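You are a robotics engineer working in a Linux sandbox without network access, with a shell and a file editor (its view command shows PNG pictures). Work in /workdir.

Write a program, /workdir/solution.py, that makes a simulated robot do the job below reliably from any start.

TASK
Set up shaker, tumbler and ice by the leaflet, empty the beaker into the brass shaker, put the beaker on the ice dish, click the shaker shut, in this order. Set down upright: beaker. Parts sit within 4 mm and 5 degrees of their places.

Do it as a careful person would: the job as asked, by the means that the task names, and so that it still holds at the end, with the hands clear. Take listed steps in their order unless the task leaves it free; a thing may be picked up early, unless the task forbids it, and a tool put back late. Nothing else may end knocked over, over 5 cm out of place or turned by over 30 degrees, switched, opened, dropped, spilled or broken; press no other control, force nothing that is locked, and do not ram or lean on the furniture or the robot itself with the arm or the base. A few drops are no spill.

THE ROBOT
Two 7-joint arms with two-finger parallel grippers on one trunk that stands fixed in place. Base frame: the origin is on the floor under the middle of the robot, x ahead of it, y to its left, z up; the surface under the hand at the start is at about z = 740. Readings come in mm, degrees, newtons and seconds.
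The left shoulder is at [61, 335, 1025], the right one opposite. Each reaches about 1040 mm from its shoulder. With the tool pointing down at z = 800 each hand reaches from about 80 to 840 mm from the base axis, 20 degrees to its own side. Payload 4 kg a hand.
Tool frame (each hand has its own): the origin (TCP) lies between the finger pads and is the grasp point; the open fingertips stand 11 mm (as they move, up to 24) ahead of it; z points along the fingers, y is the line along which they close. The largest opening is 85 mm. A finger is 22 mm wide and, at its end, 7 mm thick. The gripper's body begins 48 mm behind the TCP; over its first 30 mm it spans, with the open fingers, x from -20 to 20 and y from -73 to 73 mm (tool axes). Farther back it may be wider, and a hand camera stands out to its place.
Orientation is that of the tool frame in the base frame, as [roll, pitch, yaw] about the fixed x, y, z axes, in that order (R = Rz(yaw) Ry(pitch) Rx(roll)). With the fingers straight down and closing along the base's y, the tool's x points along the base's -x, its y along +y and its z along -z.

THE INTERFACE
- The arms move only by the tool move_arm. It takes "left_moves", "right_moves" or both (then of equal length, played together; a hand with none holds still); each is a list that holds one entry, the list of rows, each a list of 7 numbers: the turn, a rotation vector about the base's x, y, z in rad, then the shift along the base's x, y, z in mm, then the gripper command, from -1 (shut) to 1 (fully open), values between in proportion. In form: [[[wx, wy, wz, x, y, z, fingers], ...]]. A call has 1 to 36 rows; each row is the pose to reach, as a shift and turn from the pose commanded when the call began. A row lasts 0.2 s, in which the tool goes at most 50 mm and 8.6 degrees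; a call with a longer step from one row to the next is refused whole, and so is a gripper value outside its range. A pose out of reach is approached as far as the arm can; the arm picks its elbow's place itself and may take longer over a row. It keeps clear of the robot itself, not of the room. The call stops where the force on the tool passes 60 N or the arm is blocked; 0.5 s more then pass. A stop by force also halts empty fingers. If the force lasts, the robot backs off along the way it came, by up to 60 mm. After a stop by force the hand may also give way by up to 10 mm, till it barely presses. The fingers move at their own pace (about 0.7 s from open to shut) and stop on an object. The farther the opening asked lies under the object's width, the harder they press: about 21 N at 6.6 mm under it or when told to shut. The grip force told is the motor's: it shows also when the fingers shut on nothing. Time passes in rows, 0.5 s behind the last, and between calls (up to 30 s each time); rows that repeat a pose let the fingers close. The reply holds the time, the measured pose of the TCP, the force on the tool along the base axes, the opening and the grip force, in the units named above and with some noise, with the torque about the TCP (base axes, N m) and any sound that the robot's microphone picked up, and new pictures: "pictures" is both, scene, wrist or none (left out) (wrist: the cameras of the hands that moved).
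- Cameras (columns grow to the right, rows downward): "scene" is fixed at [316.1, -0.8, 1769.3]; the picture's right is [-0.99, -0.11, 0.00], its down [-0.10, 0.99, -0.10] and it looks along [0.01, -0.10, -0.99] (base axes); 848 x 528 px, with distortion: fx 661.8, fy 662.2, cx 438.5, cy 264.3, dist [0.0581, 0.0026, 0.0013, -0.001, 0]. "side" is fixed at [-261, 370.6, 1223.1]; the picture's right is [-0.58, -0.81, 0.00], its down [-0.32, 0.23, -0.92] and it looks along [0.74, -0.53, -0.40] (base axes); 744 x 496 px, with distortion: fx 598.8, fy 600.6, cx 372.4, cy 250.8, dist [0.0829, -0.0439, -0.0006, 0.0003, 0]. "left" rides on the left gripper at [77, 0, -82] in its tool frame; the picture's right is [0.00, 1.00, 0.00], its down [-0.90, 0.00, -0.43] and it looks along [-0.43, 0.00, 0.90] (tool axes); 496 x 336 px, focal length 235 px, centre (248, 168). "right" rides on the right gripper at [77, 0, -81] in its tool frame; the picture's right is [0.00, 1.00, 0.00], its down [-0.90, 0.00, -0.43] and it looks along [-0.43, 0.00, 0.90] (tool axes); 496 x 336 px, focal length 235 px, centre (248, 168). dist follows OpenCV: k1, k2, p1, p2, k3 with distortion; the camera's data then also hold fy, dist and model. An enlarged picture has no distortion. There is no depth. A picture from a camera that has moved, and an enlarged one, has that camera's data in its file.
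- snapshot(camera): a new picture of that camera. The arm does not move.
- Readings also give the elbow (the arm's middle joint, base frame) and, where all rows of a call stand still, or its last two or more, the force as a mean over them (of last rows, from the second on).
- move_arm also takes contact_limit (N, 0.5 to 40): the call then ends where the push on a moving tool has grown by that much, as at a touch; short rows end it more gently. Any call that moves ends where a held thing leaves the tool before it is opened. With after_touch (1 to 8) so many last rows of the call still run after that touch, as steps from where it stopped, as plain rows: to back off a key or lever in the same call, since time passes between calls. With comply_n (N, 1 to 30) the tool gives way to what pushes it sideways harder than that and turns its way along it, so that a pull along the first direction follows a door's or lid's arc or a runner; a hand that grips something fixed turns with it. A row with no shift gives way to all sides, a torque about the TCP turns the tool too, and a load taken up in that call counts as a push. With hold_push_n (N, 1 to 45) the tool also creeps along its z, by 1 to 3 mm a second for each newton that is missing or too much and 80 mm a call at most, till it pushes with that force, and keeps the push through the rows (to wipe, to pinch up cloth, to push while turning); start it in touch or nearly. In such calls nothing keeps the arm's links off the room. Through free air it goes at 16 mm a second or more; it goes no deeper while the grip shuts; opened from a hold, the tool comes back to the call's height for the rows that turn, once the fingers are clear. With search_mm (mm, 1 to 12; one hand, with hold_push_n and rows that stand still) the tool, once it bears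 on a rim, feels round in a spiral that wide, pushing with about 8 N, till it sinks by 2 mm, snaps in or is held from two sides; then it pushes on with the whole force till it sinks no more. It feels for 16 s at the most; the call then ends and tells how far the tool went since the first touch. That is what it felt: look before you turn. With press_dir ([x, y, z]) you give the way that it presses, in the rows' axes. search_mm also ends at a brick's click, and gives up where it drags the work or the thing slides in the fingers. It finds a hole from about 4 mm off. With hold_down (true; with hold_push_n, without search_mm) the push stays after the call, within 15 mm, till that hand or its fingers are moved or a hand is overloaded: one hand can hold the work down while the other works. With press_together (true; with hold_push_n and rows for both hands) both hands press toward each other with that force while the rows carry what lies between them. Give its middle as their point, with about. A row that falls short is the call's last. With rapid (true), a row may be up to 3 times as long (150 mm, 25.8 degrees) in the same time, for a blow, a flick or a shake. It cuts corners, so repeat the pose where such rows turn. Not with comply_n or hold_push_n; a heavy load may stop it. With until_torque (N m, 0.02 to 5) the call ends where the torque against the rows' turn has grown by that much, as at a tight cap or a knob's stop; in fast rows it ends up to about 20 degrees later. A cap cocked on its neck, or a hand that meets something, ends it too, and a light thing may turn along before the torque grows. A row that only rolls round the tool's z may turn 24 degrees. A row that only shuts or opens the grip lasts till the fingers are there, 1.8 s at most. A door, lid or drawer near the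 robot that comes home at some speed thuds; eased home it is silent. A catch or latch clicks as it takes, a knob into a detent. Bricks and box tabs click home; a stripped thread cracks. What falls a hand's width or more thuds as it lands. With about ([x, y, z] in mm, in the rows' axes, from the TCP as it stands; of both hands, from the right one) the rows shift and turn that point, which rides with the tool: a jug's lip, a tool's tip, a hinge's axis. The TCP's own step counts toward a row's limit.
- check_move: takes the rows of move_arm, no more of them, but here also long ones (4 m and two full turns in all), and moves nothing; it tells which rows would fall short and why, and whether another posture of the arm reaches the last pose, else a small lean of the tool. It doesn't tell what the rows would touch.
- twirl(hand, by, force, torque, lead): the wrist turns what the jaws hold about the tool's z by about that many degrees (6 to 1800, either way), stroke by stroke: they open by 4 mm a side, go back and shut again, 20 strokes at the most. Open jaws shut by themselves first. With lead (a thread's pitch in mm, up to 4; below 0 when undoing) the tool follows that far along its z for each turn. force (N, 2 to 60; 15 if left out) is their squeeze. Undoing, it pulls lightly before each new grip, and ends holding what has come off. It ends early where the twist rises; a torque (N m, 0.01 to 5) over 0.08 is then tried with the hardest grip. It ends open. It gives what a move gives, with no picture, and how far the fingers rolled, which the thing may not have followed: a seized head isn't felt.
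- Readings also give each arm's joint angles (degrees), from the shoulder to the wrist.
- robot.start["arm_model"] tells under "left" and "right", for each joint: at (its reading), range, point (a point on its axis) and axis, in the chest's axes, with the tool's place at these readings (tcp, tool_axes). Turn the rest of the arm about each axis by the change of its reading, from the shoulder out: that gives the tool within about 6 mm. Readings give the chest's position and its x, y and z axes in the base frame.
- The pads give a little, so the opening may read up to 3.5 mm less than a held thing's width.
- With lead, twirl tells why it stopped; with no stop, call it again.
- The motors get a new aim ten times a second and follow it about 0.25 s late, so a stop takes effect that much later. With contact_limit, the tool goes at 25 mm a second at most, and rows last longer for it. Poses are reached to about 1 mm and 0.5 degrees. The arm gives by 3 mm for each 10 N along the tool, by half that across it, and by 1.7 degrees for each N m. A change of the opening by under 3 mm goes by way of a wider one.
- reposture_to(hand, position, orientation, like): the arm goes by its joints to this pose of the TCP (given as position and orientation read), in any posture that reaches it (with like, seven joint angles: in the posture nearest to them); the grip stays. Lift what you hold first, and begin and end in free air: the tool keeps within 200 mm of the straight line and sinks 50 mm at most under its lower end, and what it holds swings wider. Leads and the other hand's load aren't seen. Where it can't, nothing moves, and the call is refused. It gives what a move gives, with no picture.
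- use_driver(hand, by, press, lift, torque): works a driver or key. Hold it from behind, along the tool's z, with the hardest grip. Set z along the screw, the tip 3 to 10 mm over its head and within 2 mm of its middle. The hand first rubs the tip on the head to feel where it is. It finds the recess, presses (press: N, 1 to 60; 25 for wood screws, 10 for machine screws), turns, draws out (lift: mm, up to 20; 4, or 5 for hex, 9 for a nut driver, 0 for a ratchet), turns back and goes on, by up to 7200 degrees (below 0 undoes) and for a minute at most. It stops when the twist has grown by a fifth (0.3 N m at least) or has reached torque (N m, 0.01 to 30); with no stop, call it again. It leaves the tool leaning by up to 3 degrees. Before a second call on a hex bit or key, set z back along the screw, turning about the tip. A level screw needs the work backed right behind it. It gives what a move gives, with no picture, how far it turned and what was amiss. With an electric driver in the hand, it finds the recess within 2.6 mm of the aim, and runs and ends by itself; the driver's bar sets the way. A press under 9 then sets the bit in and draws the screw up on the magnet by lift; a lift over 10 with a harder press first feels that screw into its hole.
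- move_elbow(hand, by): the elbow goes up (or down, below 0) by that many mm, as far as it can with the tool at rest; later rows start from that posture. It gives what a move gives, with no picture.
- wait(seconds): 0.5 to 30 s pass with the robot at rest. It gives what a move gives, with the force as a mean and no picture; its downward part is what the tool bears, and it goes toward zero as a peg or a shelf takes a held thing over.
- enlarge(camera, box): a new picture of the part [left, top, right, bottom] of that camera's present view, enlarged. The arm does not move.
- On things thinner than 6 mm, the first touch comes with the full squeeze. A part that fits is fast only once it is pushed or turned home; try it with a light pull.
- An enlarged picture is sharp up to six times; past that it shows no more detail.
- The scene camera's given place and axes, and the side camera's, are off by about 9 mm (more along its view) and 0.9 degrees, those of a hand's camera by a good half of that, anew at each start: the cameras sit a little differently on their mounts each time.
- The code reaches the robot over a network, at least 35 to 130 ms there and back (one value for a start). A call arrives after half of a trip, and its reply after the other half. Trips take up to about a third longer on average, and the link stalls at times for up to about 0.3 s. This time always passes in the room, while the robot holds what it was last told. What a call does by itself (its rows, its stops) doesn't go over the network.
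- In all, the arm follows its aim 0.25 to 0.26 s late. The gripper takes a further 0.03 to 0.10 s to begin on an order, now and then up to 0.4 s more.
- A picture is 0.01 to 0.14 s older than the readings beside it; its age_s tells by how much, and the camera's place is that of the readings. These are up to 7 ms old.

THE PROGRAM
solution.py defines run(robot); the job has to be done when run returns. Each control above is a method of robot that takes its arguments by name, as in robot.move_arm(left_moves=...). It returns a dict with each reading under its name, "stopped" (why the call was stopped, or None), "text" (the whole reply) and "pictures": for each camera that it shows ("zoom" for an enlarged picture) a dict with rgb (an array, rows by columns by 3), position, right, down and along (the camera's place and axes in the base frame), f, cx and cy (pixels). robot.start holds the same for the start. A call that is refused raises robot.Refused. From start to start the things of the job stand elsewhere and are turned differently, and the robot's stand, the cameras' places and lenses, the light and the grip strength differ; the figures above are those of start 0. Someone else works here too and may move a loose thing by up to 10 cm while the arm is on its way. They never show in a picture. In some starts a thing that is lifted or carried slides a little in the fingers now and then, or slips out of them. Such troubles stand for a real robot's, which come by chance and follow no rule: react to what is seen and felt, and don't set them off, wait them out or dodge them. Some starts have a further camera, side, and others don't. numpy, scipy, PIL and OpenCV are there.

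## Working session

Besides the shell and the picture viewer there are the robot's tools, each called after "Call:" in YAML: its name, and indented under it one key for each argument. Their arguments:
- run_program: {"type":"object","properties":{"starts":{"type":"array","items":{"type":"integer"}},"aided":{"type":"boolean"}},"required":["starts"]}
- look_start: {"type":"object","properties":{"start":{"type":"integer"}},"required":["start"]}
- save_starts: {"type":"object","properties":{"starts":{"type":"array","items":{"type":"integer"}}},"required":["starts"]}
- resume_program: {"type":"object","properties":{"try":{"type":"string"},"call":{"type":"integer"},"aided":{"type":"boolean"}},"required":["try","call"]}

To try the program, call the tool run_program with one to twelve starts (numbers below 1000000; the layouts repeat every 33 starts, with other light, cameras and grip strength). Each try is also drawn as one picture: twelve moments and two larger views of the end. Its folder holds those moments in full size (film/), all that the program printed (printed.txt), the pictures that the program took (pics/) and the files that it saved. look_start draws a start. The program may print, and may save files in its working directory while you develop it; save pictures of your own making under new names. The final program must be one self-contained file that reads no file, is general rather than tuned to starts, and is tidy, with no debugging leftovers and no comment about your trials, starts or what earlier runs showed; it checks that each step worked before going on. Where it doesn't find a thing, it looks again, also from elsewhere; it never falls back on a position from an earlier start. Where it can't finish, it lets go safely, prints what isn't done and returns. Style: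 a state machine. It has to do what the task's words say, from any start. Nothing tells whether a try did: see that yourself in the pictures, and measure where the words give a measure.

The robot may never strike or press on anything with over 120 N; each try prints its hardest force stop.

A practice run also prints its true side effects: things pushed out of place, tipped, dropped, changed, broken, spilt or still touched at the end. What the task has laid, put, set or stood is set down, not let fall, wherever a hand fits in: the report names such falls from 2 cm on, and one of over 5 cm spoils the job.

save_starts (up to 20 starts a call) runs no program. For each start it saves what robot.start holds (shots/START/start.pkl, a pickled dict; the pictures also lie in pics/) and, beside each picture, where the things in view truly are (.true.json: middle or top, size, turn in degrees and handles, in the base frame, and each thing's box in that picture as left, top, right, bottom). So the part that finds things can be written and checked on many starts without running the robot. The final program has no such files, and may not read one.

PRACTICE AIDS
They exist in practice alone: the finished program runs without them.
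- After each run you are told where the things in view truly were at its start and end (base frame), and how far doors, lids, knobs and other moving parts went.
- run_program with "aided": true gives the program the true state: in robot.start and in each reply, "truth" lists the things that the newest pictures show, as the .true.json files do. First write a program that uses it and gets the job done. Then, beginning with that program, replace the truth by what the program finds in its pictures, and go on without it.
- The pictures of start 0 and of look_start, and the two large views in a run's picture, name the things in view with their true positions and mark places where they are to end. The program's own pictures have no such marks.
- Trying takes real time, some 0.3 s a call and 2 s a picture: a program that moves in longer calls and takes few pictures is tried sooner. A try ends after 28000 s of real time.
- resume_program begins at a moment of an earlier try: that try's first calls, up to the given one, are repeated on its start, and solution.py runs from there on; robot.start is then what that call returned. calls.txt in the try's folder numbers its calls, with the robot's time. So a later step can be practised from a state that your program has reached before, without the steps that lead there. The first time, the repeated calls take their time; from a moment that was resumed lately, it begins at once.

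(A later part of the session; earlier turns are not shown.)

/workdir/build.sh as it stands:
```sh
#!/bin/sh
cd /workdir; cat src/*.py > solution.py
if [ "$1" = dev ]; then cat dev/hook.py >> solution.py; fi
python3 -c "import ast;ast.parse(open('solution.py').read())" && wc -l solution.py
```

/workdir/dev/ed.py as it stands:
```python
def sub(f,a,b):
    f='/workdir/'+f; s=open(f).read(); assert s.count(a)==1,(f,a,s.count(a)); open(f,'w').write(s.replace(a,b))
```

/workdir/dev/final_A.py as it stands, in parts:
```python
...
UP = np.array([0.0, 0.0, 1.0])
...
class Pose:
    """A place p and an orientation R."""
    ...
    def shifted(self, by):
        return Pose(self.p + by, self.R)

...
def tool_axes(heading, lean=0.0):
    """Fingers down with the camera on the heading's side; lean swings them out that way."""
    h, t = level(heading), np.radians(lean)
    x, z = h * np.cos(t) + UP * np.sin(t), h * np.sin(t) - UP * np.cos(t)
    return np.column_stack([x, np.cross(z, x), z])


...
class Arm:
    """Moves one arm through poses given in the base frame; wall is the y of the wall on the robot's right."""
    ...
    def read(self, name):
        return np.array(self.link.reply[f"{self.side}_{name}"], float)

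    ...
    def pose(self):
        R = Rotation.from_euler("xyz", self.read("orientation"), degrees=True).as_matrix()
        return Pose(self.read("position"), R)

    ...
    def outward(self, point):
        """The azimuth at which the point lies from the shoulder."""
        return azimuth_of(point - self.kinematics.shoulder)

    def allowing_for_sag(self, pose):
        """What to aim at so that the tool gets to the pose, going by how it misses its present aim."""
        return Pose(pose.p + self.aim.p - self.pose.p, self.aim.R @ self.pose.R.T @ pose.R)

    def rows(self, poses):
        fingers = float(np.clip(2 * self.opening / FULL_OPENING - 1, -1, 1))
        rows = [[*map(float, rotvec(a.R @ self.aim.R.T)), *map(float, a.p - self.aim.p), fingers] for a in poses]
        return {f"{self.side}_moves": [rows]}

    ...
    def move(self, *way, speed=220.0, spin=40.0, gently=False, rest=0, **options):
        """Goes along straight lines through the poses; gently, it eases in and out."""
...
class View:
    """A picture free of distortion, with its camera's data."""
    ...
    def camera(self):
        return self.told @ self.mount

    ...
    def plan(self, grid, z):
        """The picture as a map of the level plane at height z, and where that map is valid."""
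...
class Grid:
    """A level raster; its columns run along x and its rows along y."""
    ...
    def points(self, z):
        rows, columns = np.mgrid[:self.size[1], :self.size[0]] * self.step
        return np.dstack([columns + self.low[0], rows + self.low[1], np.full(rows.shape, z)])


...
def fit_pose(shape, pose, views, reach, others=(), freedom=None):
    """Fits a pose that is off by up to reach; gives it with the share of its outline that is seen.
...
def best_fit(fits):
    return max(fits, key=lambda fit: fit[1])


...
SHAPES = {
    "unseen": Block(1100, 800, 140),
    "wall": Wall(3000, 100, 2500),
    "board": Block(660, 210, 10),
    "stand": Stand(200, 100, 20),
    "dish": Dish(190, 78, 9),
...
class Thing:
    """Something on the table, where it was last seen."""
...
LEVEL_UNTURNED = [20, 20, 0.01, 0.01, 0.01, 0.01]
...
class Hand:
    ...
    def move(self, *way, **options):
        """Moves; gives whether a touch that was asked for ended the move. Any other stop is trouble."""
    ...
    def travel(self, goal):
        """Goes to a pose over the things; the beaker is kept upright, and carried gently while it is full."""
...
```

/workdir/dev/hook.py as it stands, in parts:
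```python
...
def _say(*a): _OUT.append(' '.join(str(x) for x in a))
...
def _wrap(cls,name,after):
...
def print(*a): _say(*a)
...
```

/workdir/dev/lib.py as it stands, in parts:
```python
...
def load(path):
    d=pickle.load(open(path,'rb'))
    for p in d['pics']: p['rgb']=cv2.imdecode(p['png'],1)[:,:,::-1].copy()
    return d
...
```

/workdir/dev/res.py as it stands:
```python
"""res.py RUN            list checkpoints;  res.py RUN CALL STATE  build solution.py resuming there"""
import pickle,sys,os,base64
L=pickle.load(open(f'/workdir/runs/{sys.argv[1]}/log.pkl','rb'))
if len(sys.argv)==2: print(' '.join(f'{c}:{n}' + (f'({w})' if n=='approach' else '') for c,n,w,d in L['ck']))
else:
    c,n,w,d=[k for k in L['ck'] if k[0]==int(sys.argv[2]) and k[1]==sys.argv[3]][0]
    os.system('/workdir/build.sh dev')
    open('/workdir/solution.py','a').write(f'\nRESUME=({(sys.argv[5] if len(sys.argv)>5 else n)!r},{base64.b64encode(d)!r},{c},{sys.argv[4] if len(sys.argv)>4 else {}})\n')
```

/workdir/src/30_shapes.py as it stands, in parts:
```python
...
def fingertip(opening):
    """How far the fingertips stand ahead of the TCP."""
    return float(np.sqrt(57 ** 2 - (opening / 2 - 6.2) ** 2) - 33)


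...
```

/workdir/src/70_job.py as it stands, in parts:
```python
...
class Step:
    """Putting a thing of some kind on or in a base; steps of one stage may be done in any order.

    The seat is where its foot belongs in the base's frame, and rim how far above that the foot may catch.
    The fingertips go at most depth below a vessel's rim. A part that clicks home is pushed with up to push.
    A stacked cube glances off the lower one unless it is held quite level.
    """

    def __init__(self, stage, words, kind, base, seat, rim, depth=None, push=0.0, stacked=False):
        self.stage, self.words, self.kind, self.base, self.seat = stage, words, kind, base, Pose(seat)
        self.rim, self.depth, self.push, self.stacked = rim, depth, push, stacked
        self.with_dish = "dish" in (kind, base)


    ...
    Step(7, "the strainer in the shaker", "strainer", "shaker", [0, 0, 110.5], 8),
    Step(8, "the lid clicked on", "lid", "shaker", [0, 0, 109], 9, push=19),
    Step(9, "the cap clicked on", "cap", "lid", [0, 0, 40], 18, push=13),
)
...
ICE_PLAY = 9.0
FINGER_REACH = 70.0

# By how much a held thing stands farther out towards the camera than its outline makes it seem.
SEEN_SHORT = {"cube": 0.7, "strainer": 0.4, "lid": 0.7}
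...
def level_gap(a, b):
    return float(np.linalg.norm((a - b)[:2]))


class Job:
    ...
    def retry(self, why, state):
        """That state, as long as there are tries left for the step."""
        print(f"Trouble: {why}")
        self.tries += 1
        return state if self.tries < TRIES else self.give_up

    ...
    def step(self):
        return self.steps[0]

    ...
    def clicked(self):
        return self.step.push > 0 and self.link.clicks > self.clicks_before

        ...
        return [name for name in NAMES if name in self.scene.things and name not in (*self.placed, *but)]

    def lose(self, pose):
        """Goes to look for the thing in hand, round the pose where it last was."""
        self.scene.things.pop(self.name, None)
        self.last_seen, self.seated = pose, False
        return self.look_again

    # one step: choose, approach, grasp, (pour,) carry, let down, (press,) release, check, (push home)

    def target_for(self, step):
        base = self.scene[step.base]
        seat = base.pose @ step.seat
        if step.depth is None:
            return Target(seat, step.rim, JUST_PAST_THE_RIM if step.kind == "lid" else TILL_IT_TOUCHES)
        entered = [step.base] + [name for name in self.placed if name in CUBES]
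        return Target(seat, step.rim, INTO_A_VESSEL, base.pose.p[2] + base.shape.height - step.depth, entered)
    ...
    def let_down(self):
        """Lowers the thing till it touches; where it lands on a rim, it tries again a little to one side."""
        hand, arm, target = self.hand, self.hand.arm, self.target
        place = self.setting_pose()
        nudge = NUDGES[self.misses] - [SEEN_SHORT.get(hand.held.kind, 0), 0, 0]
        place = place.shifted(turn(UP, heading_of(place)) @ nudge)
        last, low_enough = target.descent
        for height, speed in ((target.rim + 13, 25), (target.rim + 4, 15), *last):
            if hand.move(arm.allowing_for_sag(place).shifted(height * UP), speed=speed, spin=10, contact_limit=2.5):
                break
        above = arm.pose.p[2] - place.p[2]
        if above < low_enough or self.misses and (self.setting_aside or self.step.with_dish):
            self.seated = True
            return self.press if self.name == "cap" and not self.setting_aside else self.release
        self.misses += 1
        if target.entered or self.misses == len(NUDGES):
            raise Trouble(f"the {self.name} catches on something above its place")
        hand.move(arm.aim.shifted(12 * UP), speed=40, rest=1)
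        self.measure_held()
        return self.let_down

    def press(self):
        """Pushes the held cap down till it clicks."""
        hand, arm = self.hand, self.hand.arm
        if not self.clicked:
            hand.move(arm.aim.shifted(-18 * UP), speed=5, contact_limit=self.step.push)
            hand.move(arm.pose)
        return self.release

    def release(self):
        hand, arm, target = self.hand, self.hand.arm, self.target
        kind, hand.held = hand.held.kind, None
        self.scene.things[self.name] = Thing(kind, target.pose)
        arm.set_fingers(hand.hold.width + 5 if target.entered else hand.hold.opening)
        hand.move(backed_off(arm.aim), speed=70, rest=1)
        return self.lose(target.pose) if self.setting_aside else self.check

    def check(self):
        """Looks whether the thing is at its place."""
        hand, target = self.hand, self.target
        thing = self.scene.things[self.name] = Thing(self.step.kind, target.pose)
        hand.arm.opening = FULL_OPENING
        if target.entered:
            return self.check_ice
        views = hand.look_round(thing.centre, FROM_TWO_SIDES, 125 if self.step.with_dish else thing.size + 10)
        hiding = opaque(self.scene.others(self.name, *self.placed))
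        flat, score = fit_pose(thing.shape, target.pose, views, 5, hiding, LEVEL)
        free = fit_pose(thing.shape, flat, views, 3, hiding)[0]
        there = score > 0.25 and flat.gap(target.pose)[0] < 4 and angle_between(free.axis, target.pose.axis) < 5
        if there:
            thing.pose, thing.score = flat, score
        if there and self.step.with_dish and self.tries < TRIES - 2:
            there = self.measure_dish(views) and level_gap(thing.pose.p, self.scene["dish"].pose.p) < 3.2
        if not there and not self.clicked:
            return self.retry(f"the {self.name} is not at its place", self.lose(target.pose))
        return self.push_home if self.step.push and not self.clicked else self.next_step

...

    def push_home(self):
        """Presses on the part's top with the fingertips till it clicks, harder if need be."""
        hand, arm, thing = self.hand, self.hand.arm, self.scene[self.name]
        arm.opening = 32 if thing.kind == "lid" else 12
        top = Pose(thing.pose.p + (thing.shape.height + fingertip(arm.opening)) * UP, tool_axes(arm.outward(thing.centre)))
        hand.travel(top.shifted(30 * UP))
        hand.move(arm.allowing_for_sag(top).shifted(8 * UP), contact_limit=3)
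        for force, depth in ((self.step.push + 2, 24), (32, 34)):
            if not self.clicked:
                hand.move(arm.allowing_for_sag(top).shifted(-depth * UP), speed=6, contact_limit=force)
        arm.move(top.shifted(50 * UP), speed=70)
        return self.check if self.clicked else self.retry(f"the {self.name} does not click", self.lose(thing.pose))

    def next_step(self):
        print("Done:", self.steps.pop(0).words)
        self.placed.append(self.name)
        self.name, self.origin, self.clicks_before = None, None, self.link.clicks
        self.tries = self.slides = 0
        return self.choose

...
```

View /workdir/runs/054_start404/film.png

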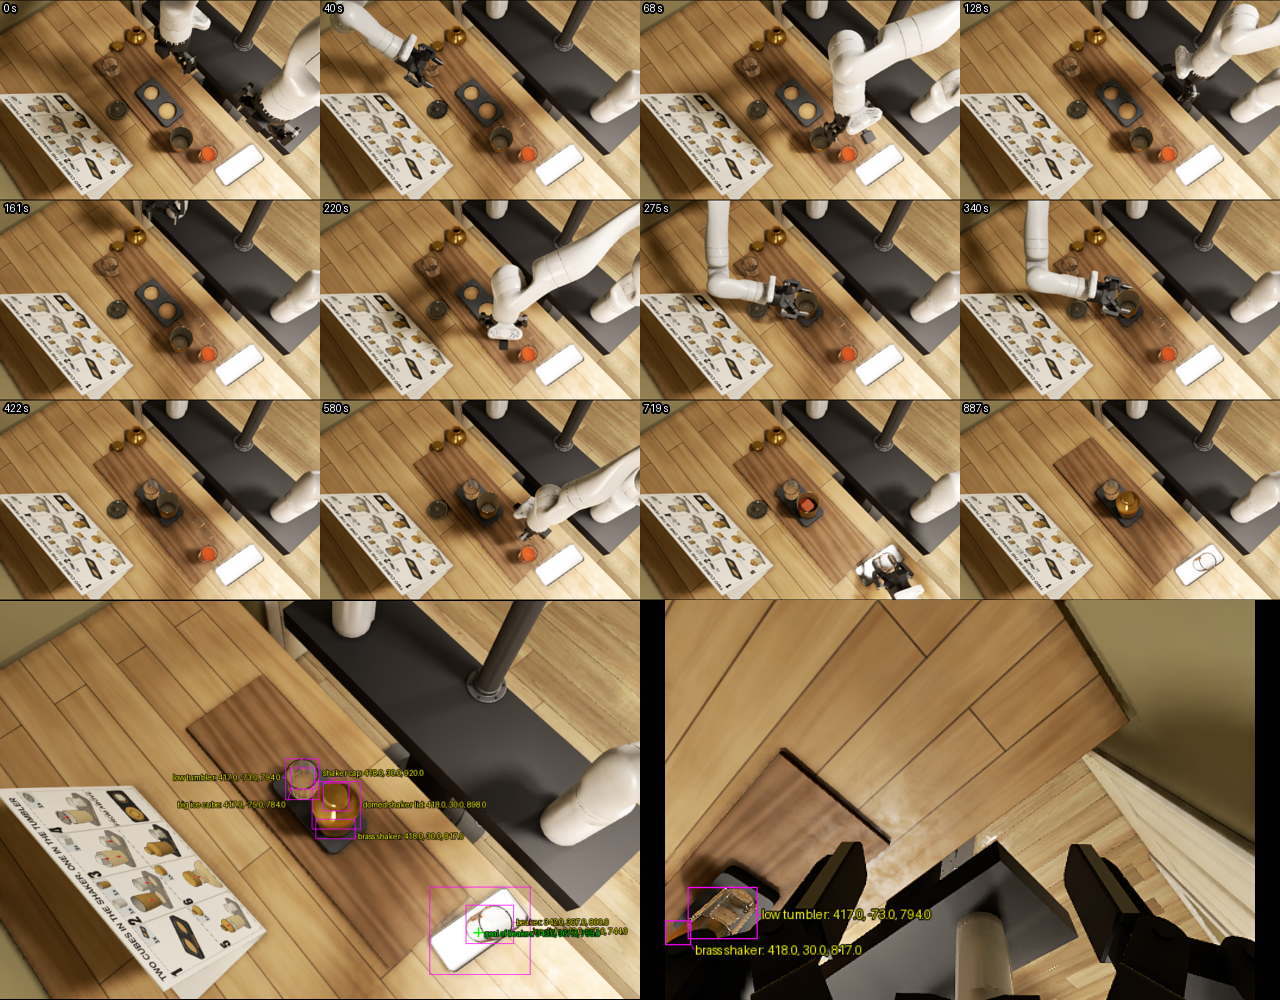

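```bash
cd /workdir && python3 - <<'EOF'
import cv2,json,numpy as np,glob
fs=sorted(glob.glob('runs/054_start404/pics/*_zoom.png'))[-15:]
print([f[-12:-9] for f in fs])
for f in fs:
    j=json.load(open(f[:-3]+'json')); print(f[-12:-9],np.round(j['position'],1),round(j['f']))
EOF
cat > solution.py <<'EOF'
def run(robot):
    s=robot.start
    print(s.get('clock'),s['right_position'],s['right_wrist_force'],s['right_grip_width'],[l for l in s['text'].splitlines() if 'heard' in l or 'stopped' in l])
    print([(t['name'][:9],t['centre']) for t in s.get('truth',[]) if 'shaker' in t['name'] or 'cube' in t['name']])
EOF
```

```text
['598', '602', '607', '610', '611', '619', '622', '630', '634', '637', '642', '645', '646', '656', '659']
598 [ 409.7  -52.6 1097.4] 710
602 [ 381.  -367.1  948.7] 506
607 [ 373.5 -348.4  904.6] 381
610 [ 508.9    4.7 1039.8] 377
611 [ 509.     4.6 1040. ] 647
619 [ 365.9   25.8 1121.2] 607
622 [ 411.3  -52.  1112. ] 607
630 [ 366.1   26.2 1118. ] 594
634 [ 409.   -51.2 1109.3] 598
637 [ 457.1 -302.9  931. ] 797
642 [ 453.7 -306.4  890.5] 636
645 [ 484.    70.9 1075.8] 631
646 [ 484.1   70.6 1075.8] 547
656 [ 365.2   24.5 1142.8] 1066
659 [ 408.9  -52.5 1135.1] 1068
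```

Call:
resume_program:
  try: "054_start404"
  call: 602
  aided: true

```text
start 404: the program ran to its end; ended at 864 s after 0 calls; force stops 0; side effects: none; picture: runs/055_start404/film.png
truly, at the start (base frame, mm): brass shaker middle [466.0, 160.0, 809.0], turned -90.0 degrees; low tumbler middle [478.0, -263.0, 786.0], turned -90.0 degrees; big ice cube middle [355.0, 270.0, 768.0], turned -3.0 degrees; big ice cube middle [355.0, 208.0, 768.0], turned 4.0 degrees; big ice cube middle [355.0, 146.0, 768.0], turned -1.0 degrees; beaker middle [426.0, 262.0, 806.0], turned -15.0 degrees; ice dish middle [343.0, 367.0, 744.0], turned 173.0 degrees; strainer insert middle [568.0, -113.0, 753.0], turned -87.0 degrees; domed shaker lid middle [291.0, -332.0, 775.0], turned -170.0 degrees; shaker cap middle [390.0, -343.0, 762.0], turned 82.0 degrees; slate stand middle [418.0, -20.0, 760.0], turned -90.0 degrees; shaker board middle [418.0, -20.0, 745.0], turned -90.0 degrees
truly, at the end (base frame, mm): brass shaker middle [418.0, 30.0, 817.0], turned -88.0 degrees; low tumbler middle [417.0, -73.0, 794.0], turned -90.0 degrees; big ice cube middle [416.0, -74.0, 784.0], turned 90.0 degrees; big ice cube middle [416.0, 29.0, 817.0], turned 0.0 degrees; big ice cube middle [416.0, 27.0, 780.0], turned 0.0 degrees; beaker middle [342.0, 367.0, 800.0], turned -23.0 degrees; ice dish middle [343.0, 367.0, 744.0], turned 173.0 degrees; strainer insert middle [569.0, -114.0, 753.0], turned -90.0 degrees; domed shaker lid middle [291.0, -332.0, 775.0], turned -170.0 degrees; shaker cap middle [390.0, -343.0, 762.0], turned 82.0 degrees; leaflet middle [768.0, -96.0, 873.0], turned -86.0 degrees; slate stand middle [418.0, -20.0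, 760.0], turned -90.0 degrees; shaker board middle [418.0, -20.0, 745.0], turned -90.0 degrees
864.1 [570.5, -120.3, 904.8] [-0.3, 0.4, 0.2] 0.0 []
[('brass sha', [418.0, 30.0, 817.0]), ('big ice c', [416.0, -74.0, 784.0]), ('big ice c', [416.0, 29.0, 817.0]), ('big ice c', [416.0, 27.0, 780.0]), ('domed sha', [291.0, -332.0, 775.0]), ('shaker ca', [390.0, -343.0, 762.0]), ('shaker bo', [418.0, -20.0, 745.0])]
```

```bash
cd /workdir && ./build.sh >/dev/null && cat > dev/u52.py <<'EOF'
import cv2,json,numpy as np,glob,sys
exec(open('/workdir/dev/final_A.py').read())
def pic(f):
    j=json.load(open(f[:-3]+'json')); j['rgb']=cv2.imread(f)[...,::-1].copy(); return j
for r,(x,y) in (('054_start404',(418,30)),('054_start406',(518,-22)),('054_start405',(420,-23)),('054_start403',(469,27))):
    fs=sorted(glob.glob(f'runs/{r}/pics/*_zoom.png'),key=lambda f:int(f.split('/')[-1].split('_')[0]))
    fs=[f for f in fs if abs(np.hypot(*(np.array(json.load(open(f[:-3]+'json'))['position'][:2])-[x,y]))-68)<22 and json.load(open(f[:-3]+'json'))['position'][2]>1100][-6:]
    out=[]
    for a in (0,2,4):
        V=[View(pic(f)) for f in fs[a:a+2]]
        p,s=best_fit(fit_pose(SHAPES['lid'],Pose([x+dx,y+dy,868]),V,5,[Thing('cap',Pose([x,y,907]))]*(a==4),[10,10,10,.01,.01,.01]) for dx in(-4,0,4) for dy in (-4,0,4))
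        out.append(f'{p.p.round(1)} {s:.2f}')
    print(r,[f[-12:-9] for f in fs],*out,sep=' | ')
    if '404' in r:
        cv2.imwrite('v/lid404.png',np.vstack([np.hstack([cv2.resize(cv2.imread(f),(430,291)) for f in fs[k::2]]) for k in (0,1)]))
EOF
python3 dev/u52.py; python3 - <<'EOF'
import pickle,glob,os,numpy as np,collections
C=collections.Counter(); rows=[]
for r in sorted(glob.glob('/workdir/runs/0[1-5]*')):
    if not os.path.exists(r+'/log.pkl'): continue
    try: L=pickle.load(open(r+'/log.pkl','rb'))
    except Exception: continue
    log=L['log']; sn=[i for i,(n,k,x) in enumerate(log) if isinstance(x,dict) and 'heard: snap' in x.get('text','')]
    if len(sn)!=2: continue
    i=sn[1]; z=lambda x:[t['centre'][2] for t in x.get('truth') or [] if 'domed' in t['name']]
    side='left' if 'left_moves' in log[i][1] else 'right'
    zs=tuple(int(z(log[k][2])[0]) if z(log[k][2]) else 0 for k in (i-1,i,i+1,i+2,i+3)); C[zs]+=1
    rows.append([log[k][2][side+'_wrist_force'][2] for k in (i,i+1)]+[log[k][2][side+'_position'][2]-log[i-1][2][side+'_position'][2] for k in (i,i+1,i+2)])
print(C); R=np.array(rows); print(np.percentile(R,[0,5,50,95,100],axis=0).round(1))
EOF
```

```text
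054_start404 | ['619', '622', '630', '634', '656', '659'] | [421.6  26.3 870. ] 0.42 | [421.7  26.6 870.8] 0.42 | [423.5  26.5 867. ] 0.37
054_start406 | ['351', '354', '362', '365', '389', '392'] | [516.2 -20.8 869.7] 0.43 | [516.4 -20.8 868.8] 0.45 | [516.  -18.5 867.1] 0.38
054_start405 | ['342', '347', '355', '359', '384', '387'] | [420.  -24.3 865.3] 0.46 | [419.9 -24.7 863.6] 0.45 | [419.5 -24.6 864.5] 0.46
054_start403 | ['361', '364', '373', '376', '399', '402'] | [471.5  24.3 866.2] 0.42 | [470.9  25.2 861.6] 0.42 | [472.4  22.9 859.7] 0.38
Counter({(896, 896, 896, 896, 896): 29, (896, 896, 897, 896, 896): 27, (896, 897, 897, 896, 896): 19, (897, 897, 897, 896, 896): 10, (897, 896, 897, 896, 896): 4, (897, 896, 896, 896, 896): 2, (896, 897, 896, 896, 896): 1})
[[ -2.8  -4.  -30.3 -30.4 -13.9]
 [ -1.3  -2.5 -10.4 -10.2  -9.9]
 [  0.5  -0.   -1.4  -1.4  -1.4]
 [ 12.1   1.2  -1.1  -1.   -0.6]
 [ 19.9  25.   -0.9  -0.9  20.1]]
```

View /workdir/v/lid404.png

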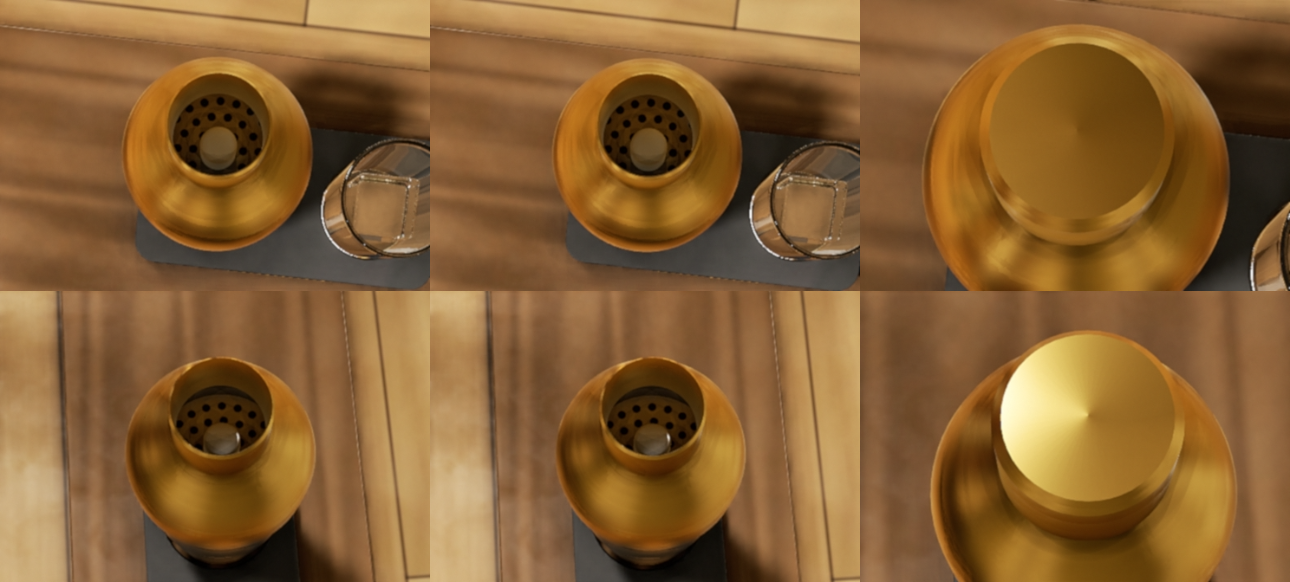

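```bash
cd /workdir && cat > dev/u53.py <<'EOF'
import cv2,json,numpy as np,glob,sys
exec(open('/workdir/dev/final_A.py').read())
def pic(f):
    j=json.load(open(f[:-3]+'json')); j['rgb']=cv2.imread(f)[...,::-1].copy(); return j
def plane(v,c,z,half=30,step=0.1):
    g=Grid(np.array(c)-half,np.array(c)+half,step); return cv2.cvtColor(v.plan(g,z)[0],cv2.COLOR_RGB2GRAY).astype(np.float32),g
def shift(a,b,mask):
    f=lambda i:(lambda l:cv2.GaussianBlur(l,(0,0),2)-cv2.GaussianBlur(l,(0,0),12))(np.log(i+20))
    a,b=f(a),f(b); R=25
    r=cv2.matchTemplate(b,a[R:-R,R:-R],cv2.TM_CCORR_NORMED,mask=mask[R:-R,R:-R].astype(np.float32))
    y,x=np.unravel_index(np.nanargmax(r),r.shape); return (np.array([x,y])-R)*0.1,r.max()
for r,(x,y) in (('054_start404',(418,30)),('054_start406',(518,-22)),('054_start405',(420,-23)),('054_start403',(469,27)),('054_start400',(519,-22)),('054_start401',(419,-23))):
    fs=sorted(glob.glob(f'runs/{r}/pics/*_zoom.png'),key=lambda f:int(f.split('/')[-1].split('_')[0]))
    P=lambda f:json.load(open(f[:-3]+'json'))['position']
    fs=[f for f in fs if abs(np.hypot(*(np.array(P(f)[:2])-[x,y]))-68)<22 and P(f)[2]>1100][-6:]
    V=[View(pic(f)) for f in fs]; out=[]
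    for a,b in ((0,2),(1,3)):
        lp=best_fit(fit_pose(SHAPES['lid'],Pose([x+dx,y+dy,869]),[V[a]],5,[],LEVEL_UNTURNED) for dx in(-4,0,4) for dy in (-4,0,4))[0].p
        c=lp[:2]; eye=V[a].camera.p
        A,g=plane(V[a],c,927);B,_=plane(V[b],c,927); d=np.linalg.norm(g.points(0)[...,:2]-c,axis=-1)
        s1,q1=shift(A,B,(abs(d-19.3)<1.6))
        A,g=plane(V[a],c,890);B,_=plane(V[b],c,890); pts=g.points(890); thr=eye[:2]+(pts[...,:2]-eye[:2])*(eye[2]-927)/(eye[2]-890)
        s2,q2=shift(A,B,(np.linalg.norm(thr-c,axis=-1)<15)&(d<10))
        u=(c-eye[:2])/(eye[2]-927); out.append(f'dz {(s1-s2)@u/(u@u):.1f} ({q1:.2f},{q2:.2f}) neck {s1} knob {s2}')
    print(r,*out,sep=' | ')
EOF
python3 dev/u53.py
```

```text
054_start404 | dz 0.0 (0.99,0.99) neck [0.3 0.2] knob [0.3 0.1] | dz 0.0 (0.96,0.98) neck [0.  0.4] knob [0.  0.4]
054_start406 | dz -0.5 (0.97,0.99) neck [-0.4  0.3] knob [-0.2  0. ] | dz -0.4 (0.96,0.98) neck [ 0.  -0.4] knob [-0.1 -0.2]
054_start405 | dz 0.0 (0.96,0.99) neck [-0.4 -0.2] knob [-0.4 -0.3] | dz -0.6 (0.96,0.93) neck [ 0.1 -0.3] knob [0. 0.]
054_start403 | dz 0.2 (0.96,0.97) neck [0.2 0. ] knob [ 0.1 -0.4] | dz -0.0 (0.93,0.96) neck [ 0.2 -0.6] knob [-0.3 -0.5]
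054_start400 | dz -0.9 (0.96,0.98) neck [-0.2 -0.4] knob [ 0.2 -0.4] | dz -0.9 (0.91,0.94) neck [-0.3 -0.7] knob [-0.2 -0.3]
054_start401 | dz 1.7 (0.94,0.98) neck [ 0.5 -0.3] knob [ 0.1 -0.2] | dz -0.7 (0.93,0.98) neck [ 0.4 -0.8] knob [-0.2 -0.4]
```

```bash
cd /workdir && python3 - <<'EOF'
exec(open('dev/ed.py').read())
F='src/70_job.py'
sub(F,'''    The fingertips go at most depth below a vessel's rim. A part that clicks home is pushed with up to push.
''','''    The fingertips go at most depth below a vessel's rim. A part that clicks has to be pushed home.
''')
sub(F,'depth=None, push=0.0, stacked=False):','depth=None, clicks=False, stacked=False):')
sub(F,'self.rim, self.depth, self.push, self.stacked = rim, depth, push, stacked','self.rim, self.depth, self.clicks, self.stacked = rim, depth, clicks, stacked')
sub(F,'9, push=19)','9, clicks=True)')
sub(F,'18, push=13)','18, clicks=True)')
sub(F,'FINGER_REACH = 70.0\n','FINGER_REACH = 70.0\nPUSHES = (23, 23, 28, 32)\n')
sub(F,'return self.step.push > 0 and self.link.clicks','return self.step.clicks and self.link.clicks')
sub(F,'carry, let down, (press,) release','carry, let down, release')
sub(F,'''            return self.press if self.name == "cap" and not self.setting_aside else self.release
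''','''            return self.release
''')
s=open(F).read(); a=s.index('    def press(self):'); b=s.index('    def release(self):'); open(F,'w').write(s[:a]+s[b:])
sub(F,'return self.push_home if self.step.push and not self.clicked else self.next_step','return self.push_home if self.step.clicks else self.next_step')
s=open(F).read(); a=s.index('    def push_home(self):'); b=s.index('    def next_step(self):')
open(F,'w').write(s[:a]+'''    def push_home(self):
        """Presses on the part's top with the fingertips; it is home once it has clicked and a further push is silent."""
        hand, arm, thing = self.hand, self.hand.arm, self.scene[self.name]
        arm.opening = 32 if thing.kind == "lid" else 12
        top = Pose(thing.pose.p + (thing.shape.height + fingertip(arm.opening)) * UP, tool_axes(arm.outward(thing.centre)))
        hand.travel(top.shifted(30 * UP))
        for force in PUSHES:
            hand.move(arm.allowing_for_sag(top).shifted(8 * UP), contact_limit=3)
            over, clicks = arm.aim, self.link.clicks
            hand.move(over.shifted(-40 * UP), speed=6, contact_limit=force)
            hand.move(over.shifted(22 * UP), speed=40, rest=1)
            if self.clicked and self.link.clicks == clicks:
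                return self.next_step
        return self.retry(f"the {self.name} does not click home", self.lose(thing.pose))

'''+s[b:])
EOF
grep -n "push\|press" src/70_job.py | cut -c1-140
python3 dev/res.py 047_start356 299 choose && cat > dev/x4.py <<'EOF'

def _show(j,tag):
    T=_TRUTH
    o=np.array(j.scene['shaker'].pose.p.round())*[1,1,0]
    g=lambda n:[(*(np.array(t['centre'])-o).astype(int).tolist(),t['tilt']%90) for t in T if n in t['name'] and level_gap(np.array(t['centre']),o)<20]
    _say('>>',tag,'sh',*g('brass'),'cubes',*[c[:2] for c in g('cube')],'lid',*g('lid'),'cap',*g('cap'))
_play=Arm.play
def _p(a,poses,**k):
    r=_play(a,poses,**k)
    if k.get('contact_limit',0)>20: _show(_J[0],f"push {k['contact_limit']} {(r or '')[:18]} {a.pose.p} {a.read('wrist_force')}")
    return r
Arm.play=_p
for _n in ('let_down','release','push_home'):
    _wrap(Job,_n,(lambda n:lambda j,r,b:_show(j,n))(_n))
EOF
cat dev/x4.py >> solution.py
```

```text
9:    The fingertips go at most depth below a vessel's rim. A part that clicks has to be pushed home.
216:    # one step: choose, approach, grasp, (pour,) carry, let down, release, check, (push home)
441:        return self.push_home if self.step.clicks else self.next_step
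486:            arm.move(arm.aim.shifted((start + end - arm.pose.p) * [1, 1, 0]), speed=5, hold_push_n=2.5)
492:    def push_home(self):
493:        """Presses on the part's top with the fingertips; it is home once it has clicked and a further push is silent."""
2406 solution.py
```

Call:
resume_program:
  try: "047_start356"
  call: 299
  aided: true

```text
start 356: the program ran to its end; ended at 566 s after 64 calls; force stops 0; side effects: none; picture: runs/056_start356/film.png
truly, at the start (base frame, mm): brass shaker middle [518.0, 187.0, 799.0], turned 82.0 degrees; low tumbler middle [493.0, -10.0, 782.0], turned -94.0 degrees; big ice cube middle [304.0, 320.0, 776.0], turned -3.0 degrees; big ice cube middle [304.0, 258.0, 776.0], turned 5.0 degrees; big ice cube middle [344.0, 222.0, 772.0], turned 10.0 degrees; beaker middle [459.0, 327.0, 806.0], turned 151.0 degrees; ice dish middle [332.0, 271.0, 754.0], turned -89.0 degrees; strainer insert middle [412.0, -309.0, 761.0], turned -112.0 degrees; domed shaker lid middle [230.0, -120.0, 775.0], turned -178.0 degrees; shaker cap middle [504.0, -134.0, 752.0], turned 12.0 degrees; slate stand middle [368.0, 30.0, 760.0], turned -90.0 degrees; shaker board middle [368.0, 30.0, 745.0], turned -90.0 degrees
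truly, at the end (base frame, mm): brass shaker middle [369.0, 80.0, 817.0], turned 83.0 degrees; low tumbler middle [368.0, -22.0, 794.0], turned -115.0 degrees; big ice cube middle [368.0, -21.0, 784.0], turned -1.0 degrees; beaker middle [332.0, 270.0, 810.0], turned 151.0 degrees; ice dish middle [332.0, 271.0, 754.0], turned -89.0 degrees; strainer insert middle [369.0, 80.0, 882.0], turned -103.0 degrees; domed shaker lid middle [369.0, 80.0, 896.0], turned 166.0 degrees; shaker cap middle [369.0, 80.0, 919.0], turned 12.0 degrees
The job is done. real 120 mem 104
```

```bash
cd /workdir && grep -E '>>|Trouble|Trace|heard|Done' $(ls -d runs/* | tail -1)/log.txt | cut -c1-190
```

```text
>> let_down sh (0, 0, 817, 0) cubes lid (-1, 0, 902, 1) cap
>> release sh (0, 0, 817, 0) cubes lid (0, -1, 898, 0) cap
   #326 stopped in row 21 (right hand): TOUCH's line, as far along as  ['heard: snap'] [369.3  80.4 948.7] [0.1 0.1 0.6] 32.2
>> push 23 stopped in row 21  [369.3  80.4 948.7] [0.1 0.1 0.6] sh (0, 0, 817, 0) cubes lid (0, 0, 896, 0) cap
>> push 23 stopped in row 19  [369.2  80.  948.8] [ 0.2 -0.1  1.2] sh (0, 0, 817, 0) cubes lid (0, 0, 896, 0) cap
>> push_home sh (0, 0, 817, 0) cubes lid (0, 0, 896, 0) cap
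Done: the lid clicked on
>> let_down sh (0, 0, 817, 0) cubes lid (0, 0, 896, 0) cap (0, -1, 921, 1)
>> release sh (0, 0, 817, 0) cubes lid (0, 0, 896, 0) cap (0, -1, 920, 0)
   #357 stopped in row 19 (right hand): TOUCH's line, as far along as  ['heard: snap'] [370.   80.8 955.3] [-0.3 -0.6  1.1] 11.9
>> push 23 stopped in row 19  [370.   80.8 955.3] [-0.3 -0.6  1.1] sh (0, 0, 817, 0) cubes lid (0, 0, 896, 0) cap (0, 0, 919, 0)
>> push 23 stopped in row 19  [368.   80.1 955.5] [ 0.  -1.3  1.2] sh (0, 0, 817, 0) cubes lid (0, 0, 896, 0) cap (0, 0, 919, 0)
>> push_home sh (0, 0, 817, 0) cubes lid (0, 0, 896, 0) cap (0, 0, 919, 0)
Done: the cap clicked on
```

```bash
cd /workdir && ./build.sh dev && cat dev/x4.py >> solution.py
```

```text
2406 solution.py
```

Call:
run_program:
  starts: [404,338,371,365,376,383,387]
  aided: true

```text
start 404: the program ran to its end; ended at 627 s after 409 calls; force stops 0; side effects: none; picture: runs/057_start404/film.png
truly, at the start (base frame, mm): brass shaker middle [466.0, 160.0, 809.0], turned -90.0 degrees; low tumbler middle [478.0, -263.0, 786.0], turned -90.0 degrees; big ice cube middle [355.0, 270.0, 768.0], turned -3.0 degrees; big ice cube middle [355.0, 208.0, 768.0], turned 4.0 degrees; big ice cube middle [355.0, 146.0, 768.0], turned -1.0 degrees; beaker middle [426.0, 262.0, 806.0], turned -15.0 degrees; ice dish middle [343.0, 367.0, 744.0], turned 173.0 degrees; strainer insert middle [568.0, -113.0, 753.0], turned -87.0 degrees; domed shaker lid middle [291.0, -332.0, 775.0], turned -170.0 degrees; shaker cap middle [390.0, -343.0, 762.0], turned 82.0 degrees; slate stand middle [418.0, -20.0, 760.0], turned -90.0 degrees; shaker board middle [418.0, -20.0, 745.0], turned -90.0 degrees
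truly, at the end (base frame, mm): brass shaker middle [420.0, 30.0, 817.0], turned -92.0 degrees; low tumbler middle [418.0, -73.0, 794.0], turned -90.0 degrees; big ice cube middle [417.0, -73.0, 784.0], turned 90.0 degrees; big ice cube middle [419.0, 29.0, 817.0], turned 0.0 degrees; big ice cube middle [420.0, 29.0, 780.0], turned 0.0 degrees; beaker middle [343.0, 367.0, 800.0], turned -24.0 degrees; ice dish middle [342.0, 367.0, 744.0], turned 173.0 degrees; strainer insert middle [420.0, 30.0, 882.0], turned -88.0 degrees; domed shaker lid middle [420.0, 30.0, 896.0], turned -173.0 degrees; shaker cap middle [420.0, 30.0, 919.0], turned 84.0 degrees
The job is done. real 848 mem 489

start 338: the program ran to its end; ended at 639 s after 418 calls; force stops 0; side effects: none; picture: runs/057_start338/film.png
truly, at the start (base frame, mm): brass shaker middle [466.0, 160.0, 809.0], turned -90.0 degrees; low tumbler middle [478.0, -263.0, 786.0], turned -90.0 degrees; big ice cube middle [355.0, 270.0, 768.0], turned -3.0 degrees; big ice cube middle [355.0, 208.0, 768.0], turned 4.0 degrees; big ice cube middle [355.0, 146.0, 768.0], turned -1.0 degrees; beaker middle [426.0, 262.0, 806.0], turned -15.0 degrees; ice dish middle [343.0, 367.0, 744.0], turned 173.0 degrees; strainer insert middle [568.0, -113.0, 753.0], turned -87.0 degrees; domed shaker lid middle [291.0, -332.0, 775.0], turned -170.0 degrees; shaker cap middle [390.0, -343.0, 762.0], turned 82.0 degrees; slate stand middle [418.0, -20.0, 760.0], turned -90.0 degrees; shaker board middle [418.0, -20.0, 745.0], turned -90.0 degrees
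truly, at the end (base frame, mm): brass shaker middle [419.0, 30.0, 817.0], turned -91.0 degrees; low tumbler middle [418.0, -72.0, 794.0], turned -90.0 degrees; big ice cube middle [417.0, -73.0, 784.0], turned 91.0 degrees; big ice cube middle [418.0, 30.0, 817.0], turned 0.0 degrees; big ice cube middle [419.0, 28.0, 780.0], turned 0.0 degrees; beaker middle [343.0, 365.0, 800.0], turned -30.0 degrees; ice dish middle [343.0, 367.0, 744.0], turned 173.0 degrees; strainer insert middle [419.0, 29.0, 882.0], turned -86.0 degrees; domed shaker lid middle [419.0, 30.0, 896.0], turned -174.0 degrees; shaker cap middle [419.0, 30.0, 919.0], turned 84.0 degrees
The job is done. real 863 mem 496

start 371: the program ran to its end; ended at 628 s after 415 calls; force stops 0; side effects: none; picture: runs/057_start371/film.png
truly, at the start (base frame, mm): brass shaker middle [466.0, 160.0, 809.0], turned -90.0 degrees; low tumbler middle [478.0, -263.0, 786.0], turned -90.0 degrees; big ice cube middle [355.0, 270.0, 768.0], turned -3.0 degrees; big ice cube middle [355.0, 208.0, 768.0], turned 4.0 degrees; big ice cube middle [355.0, 146.0, 768.0], turned -1.0 degrees; beaker middle [426.0, 262.0, 806.0], turned -15.0 degrees; ice dish middle [342.0, 367.0, 744.0], turned 173.0 degrees; strainer insert middle [568.0, -113.0, 753.0], turned -87.0 degrees; domed shaker lid middle [291.0, -332.0, 775.0], turned -170.0 degrees; shaker cap middle [390.0, -343.0, 762.0], turned 82.0 degrees; slate stand middle [418.0, -20.0, 760.0], turned -90.0 degrees; shaker board middle [418.0, -20.0, 745.0], turned -90.0 degrees
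truly, at the end (base frame, mm): brass shaker middle [419.0, 27.0, 817.0], turned -90.0 degrees; low tumbler middle [417.0, -73.0, 794.0], turned -90.0 degrees; big ice cube middle [416.0, -72.0, 784.0], turned 90.0 degrees; big ice cube middle [419.0, 28.0, 817.0], turned -1.0 degrees; big ice cube middle [418.0, 29.0, 780.0], turned 0.0 degrees; beaker middle [341.0, 367.0, 800.0], turned -23.0 degrees; ice dish middle [342.0, 367.0, 744.0], turned 173.0 degrees; strainer insert middle [419.0, 28.0, 882.0], turned -87.0 degrees; domed shaker lid middle [419.0, 27.0, 896.0], turned -174.0 degrees; shaker cap middle [419.0, 27.0, 919.0], turned 84.0 degrees
The job is done. real 818 mem 494

start 365: the program ran to its end; ended at 608 s after 372 calls; force stops 0; side effects: none; picture: runs/057_start365/film.png
truly, at the start (base frame, mm): brass shaker middle [464.0, 136.0, 809.0], turned 110.0 degrees; low tumbler middle [347.0, -232.0, 786.0], turned 63.0 degrees; big ice cube middle [305.0, 220.0, 772.0], turned -3.0 degrees; big ice cube middle [305.0, 158.0, 772.0], turned 4.0 degrees; big ice cube middle [305.0, 96.0, 772.0], turned -1.0 degrees; beaker middle [401.0, 291.0, 796.0], turned -176.0 degrees; ice dish middle [305.0, 158.0, 754.0], turned -90.0 degrees; strainer insert middle [464.0, -392.0, 763.0], turned -50.0 degrees; domed shaker lid middle [511.0, -106.0, 774.0], turned -177.0 degrees; shaker cap middle [326.0, -415.0, 758.0], turned 45.0 degrees
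truly, at the end (base frame, mm): brass shaker middle [367.0, -21.0, 817.0], turned 110.0 degrees; low tumbler middle [369.0, -123.0, 794.0], turned 67.0 degrees; big ice cube middle [369.0, -122.0, 784.0], turned 0.0 degrees; big ice cube middle [364.0, -21.0, 817.0], turned 0.0 degrees; big ice cube middle [365.0, -19.0, 780.0], turned -1.0 degrees; beaker middle [305.0, 156.0, 810.0], turned 168.0 degrees; ice dish middle [305.0, 158.0, 754.0], turned -90.0 degrees; strainer insert middle [367.0, -20.0, 882.0], turned -50.0 degrees; domed shaker lid middle [367.0, -21.0, 896.0], turned -175.0 degrees; shaker cap middle [367.0, -21.0, 919.0], turned 97.0 degrees
The job is done. real 851 mem 441

start 376: the program ran to its end; ended at 716 s after 487 calls; force stops 0; side effects: none; picture: runs/057_start376/film.png
truly, at the start (base frame, mm): brass shaker middle [557.0, 178.0, 804.0], turned -102.0 degrees; low tumbler middle [522.0, -145.0, 786.0], turned 171.0 degrees; big ice cube middle [355.0, 270.0, 772.0], turned -3.0 degrees; big ice cube middle [355.0, 208.0, 772.0], turned 4.0 degrees; big ice cube middle [355.0, 146.0, 772.0], turned -1.0 degrees; beaker middle [439.0, 308.0, 806.0], turned -84.0 degrees; ice dish middle [355.0, 208.0, 754.0], turned -90.0 degrees; strainer insert middle [514.0, -257.0, 763.0], turned 162.0 degrees; domed shaker lid middle [366.0, -200.0, 779.0], turned -90.0 degrees; shaker cap middle [331.0, -20.0, 762.0], turned 176.0 degrees; slate stand middle [418.0, -20.0, 760.0], turned -90.0 degrees
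truly, at the end (base frame, mm): brass shaker middle [419.0, 28.0, 817.0], turned -125.0 degrees; low tumbler middle [417.0, -73.0, 794.0], turned 171.0 degrees; big ice cube middle [417.0, -73.0, 784.0], turned 90.0 degrees; big ice cube middle [418.0, 28.0, 780.0], turned 0.0 degrees; big ice cube middle [419.0, 27.0, 817.0], turned 0.0 degrees; beaker middle [355.0, 208.0, 810.0], turned -129.0 degrees; ice dish middle [355.0, 208.0, 754.0], turned -90.0 degrees; strainer insert middle [419.0, 28.0, 882.0], turned 162.0 degrees; domed shaker lid middle [419.0, 28.0, 896.0], turned -89.0 degrees; shaker cap middle [419.0, 28.0, 919.0], turned 176.0 degrees
Trouble: the fingers do not hold the lid as they should
The job is done. real 886 mem 492

start 383: the program ran to its end; ended at 523 s after 348 calls; force stops 0; side effects: none; picture: runs/057_start383/film.png
truly, at the start (base frame, mm): brass shaker middle [565.0, 25.0, 809.0], turned -13.0 degrees; low tumbler middle [647.0, -269.0, 781.0], turned 103.0 degrees; big ice cube middle [455.0, 120.0, 772.0], turned -3.0 degrees; big ice cube middle [455.0, 58.0, 772.0], turned 4.0 degrees; big ice cube middle [455.0, -4.0, 772.0], turned -1.0 degrees; beaker middle [542.0, 202.0, 796.0], turned -5.0 degrees; ice dish middle [455.0, 58.0, 754.0], turned -90.0 degrees; strainer insert middle [556.0, -541.0, 753.0], turned 59.0 degrees; domed shaker lid middle [466.0, -350.0, 779.0], turned -90.0 degrees; shaker cap middle [398.0, -444.0, 758.0], turned 58.0 degrees; slate stand middle [518.0, -170.0, 760.0], turned -90.0 degrees; shaker board middle [518.0, -170.0, 745.0], turned -90.0 degrees
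truly, at the end (base frame, mm): brass shaker middle [518.0, -122.0, 817.0], turned -12.0 degrees; low tumbler middle [518.0, -222.0, 794.0], turned 71.0 degrees; big ice cube middle [518.0, -223.0, 784.0], turned 0.0 degrees; big ice cube middle [519.0, -123.0, 817.0], turned 0.0 degrees; big ice cube middle [518.0, -120.0, 780.0], turned 1.0 degrees; beaker middle [456.0, 57.0, 810.0], turned -19.0 degrees; ice dish middle [455.0, 58.0, 754.0], turned -90.0 degrees; strainer insert middle [518.0, -122.0, 882.0], turned 60.0 degrees; domed shaker lid middle [518.0, -122.0, 896.0], turned -88.0 degrees; shaker cap middle [518.0, -122.0, 919.0], turned 27.0 degrees
The job is done. real 752 mem 440

start 387: the program ran to its end; ended at 591 s after 370 calls; force stops 0; side effects: none; picture: runs/057_start387/film.png
truly, at the start (base frame, mm): brass shaker middle [602.0, 100.0, 804.0], turned -66.0 degrees; low tumbler middle [593.0, -250.0, 782.0], turned 168.0 degrees; big ice cube middle [469.0, 298.0, 758.0], turned 11.0 degrees; big ice cube middle [336.0, 192.0, 772.0], turned 12.0 degrees; big ice cube middle [412.0, 134.0, 772.0], turned 39.0 degrees; beaker middle [616.0, 198.0, 796.0], turned -86.0 degrees; ice dish middle [375.0, 166.0, 754.0], turned -46.0 degrees; strainer insert middle [602.0, -365.0, 759.0], turned 163.0 degrees; domed shaker lid middle [399.0, -297.0, 779.0], turned 78.0 degrees; shaker cap middle [350.0, -77.0, 758.0], turned 121.0 degrees; slate stand middle [468.0, -70.0, 760.0], turned -90.0 degrees; shaker board middle [468.0, -70.0, 745.0], turned -90.0 degrees
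truly, at the end (base frame, mm): brass shaker middle [469.0, -21.0, 817.0], turned -50.0 degrees; low tumbler middle [468.0, -124.0, 794.0], turned 151.0 degrees; big ice cube middle [471.0, -22.0, 780.0], turned 0.0 degrees; big ice cube middle [468.0, -125.0, 784.0], turned -1.0 degrees; big ice cube middle [470.0, -21.0, 817.0], turned 1.0 degrees; beaker middle [376.0, 164.0, 810.0], turned -88.0 degrees; ice dish middle [375.0, 166.0, 754.0], turned -46.0 degrees; strainer insert middle [470.0, -22.0, 882.0], turned 176.0 degrees; domed shaker lid middle [469.0, -21.0, 896.0], turned 80.0 degrees; shaker cap middle [469.0, -21.0, 919.0], turned 49.0 degrees
Trouble: the dish does not lie firmly
The job is done. real 824 mem 449
```

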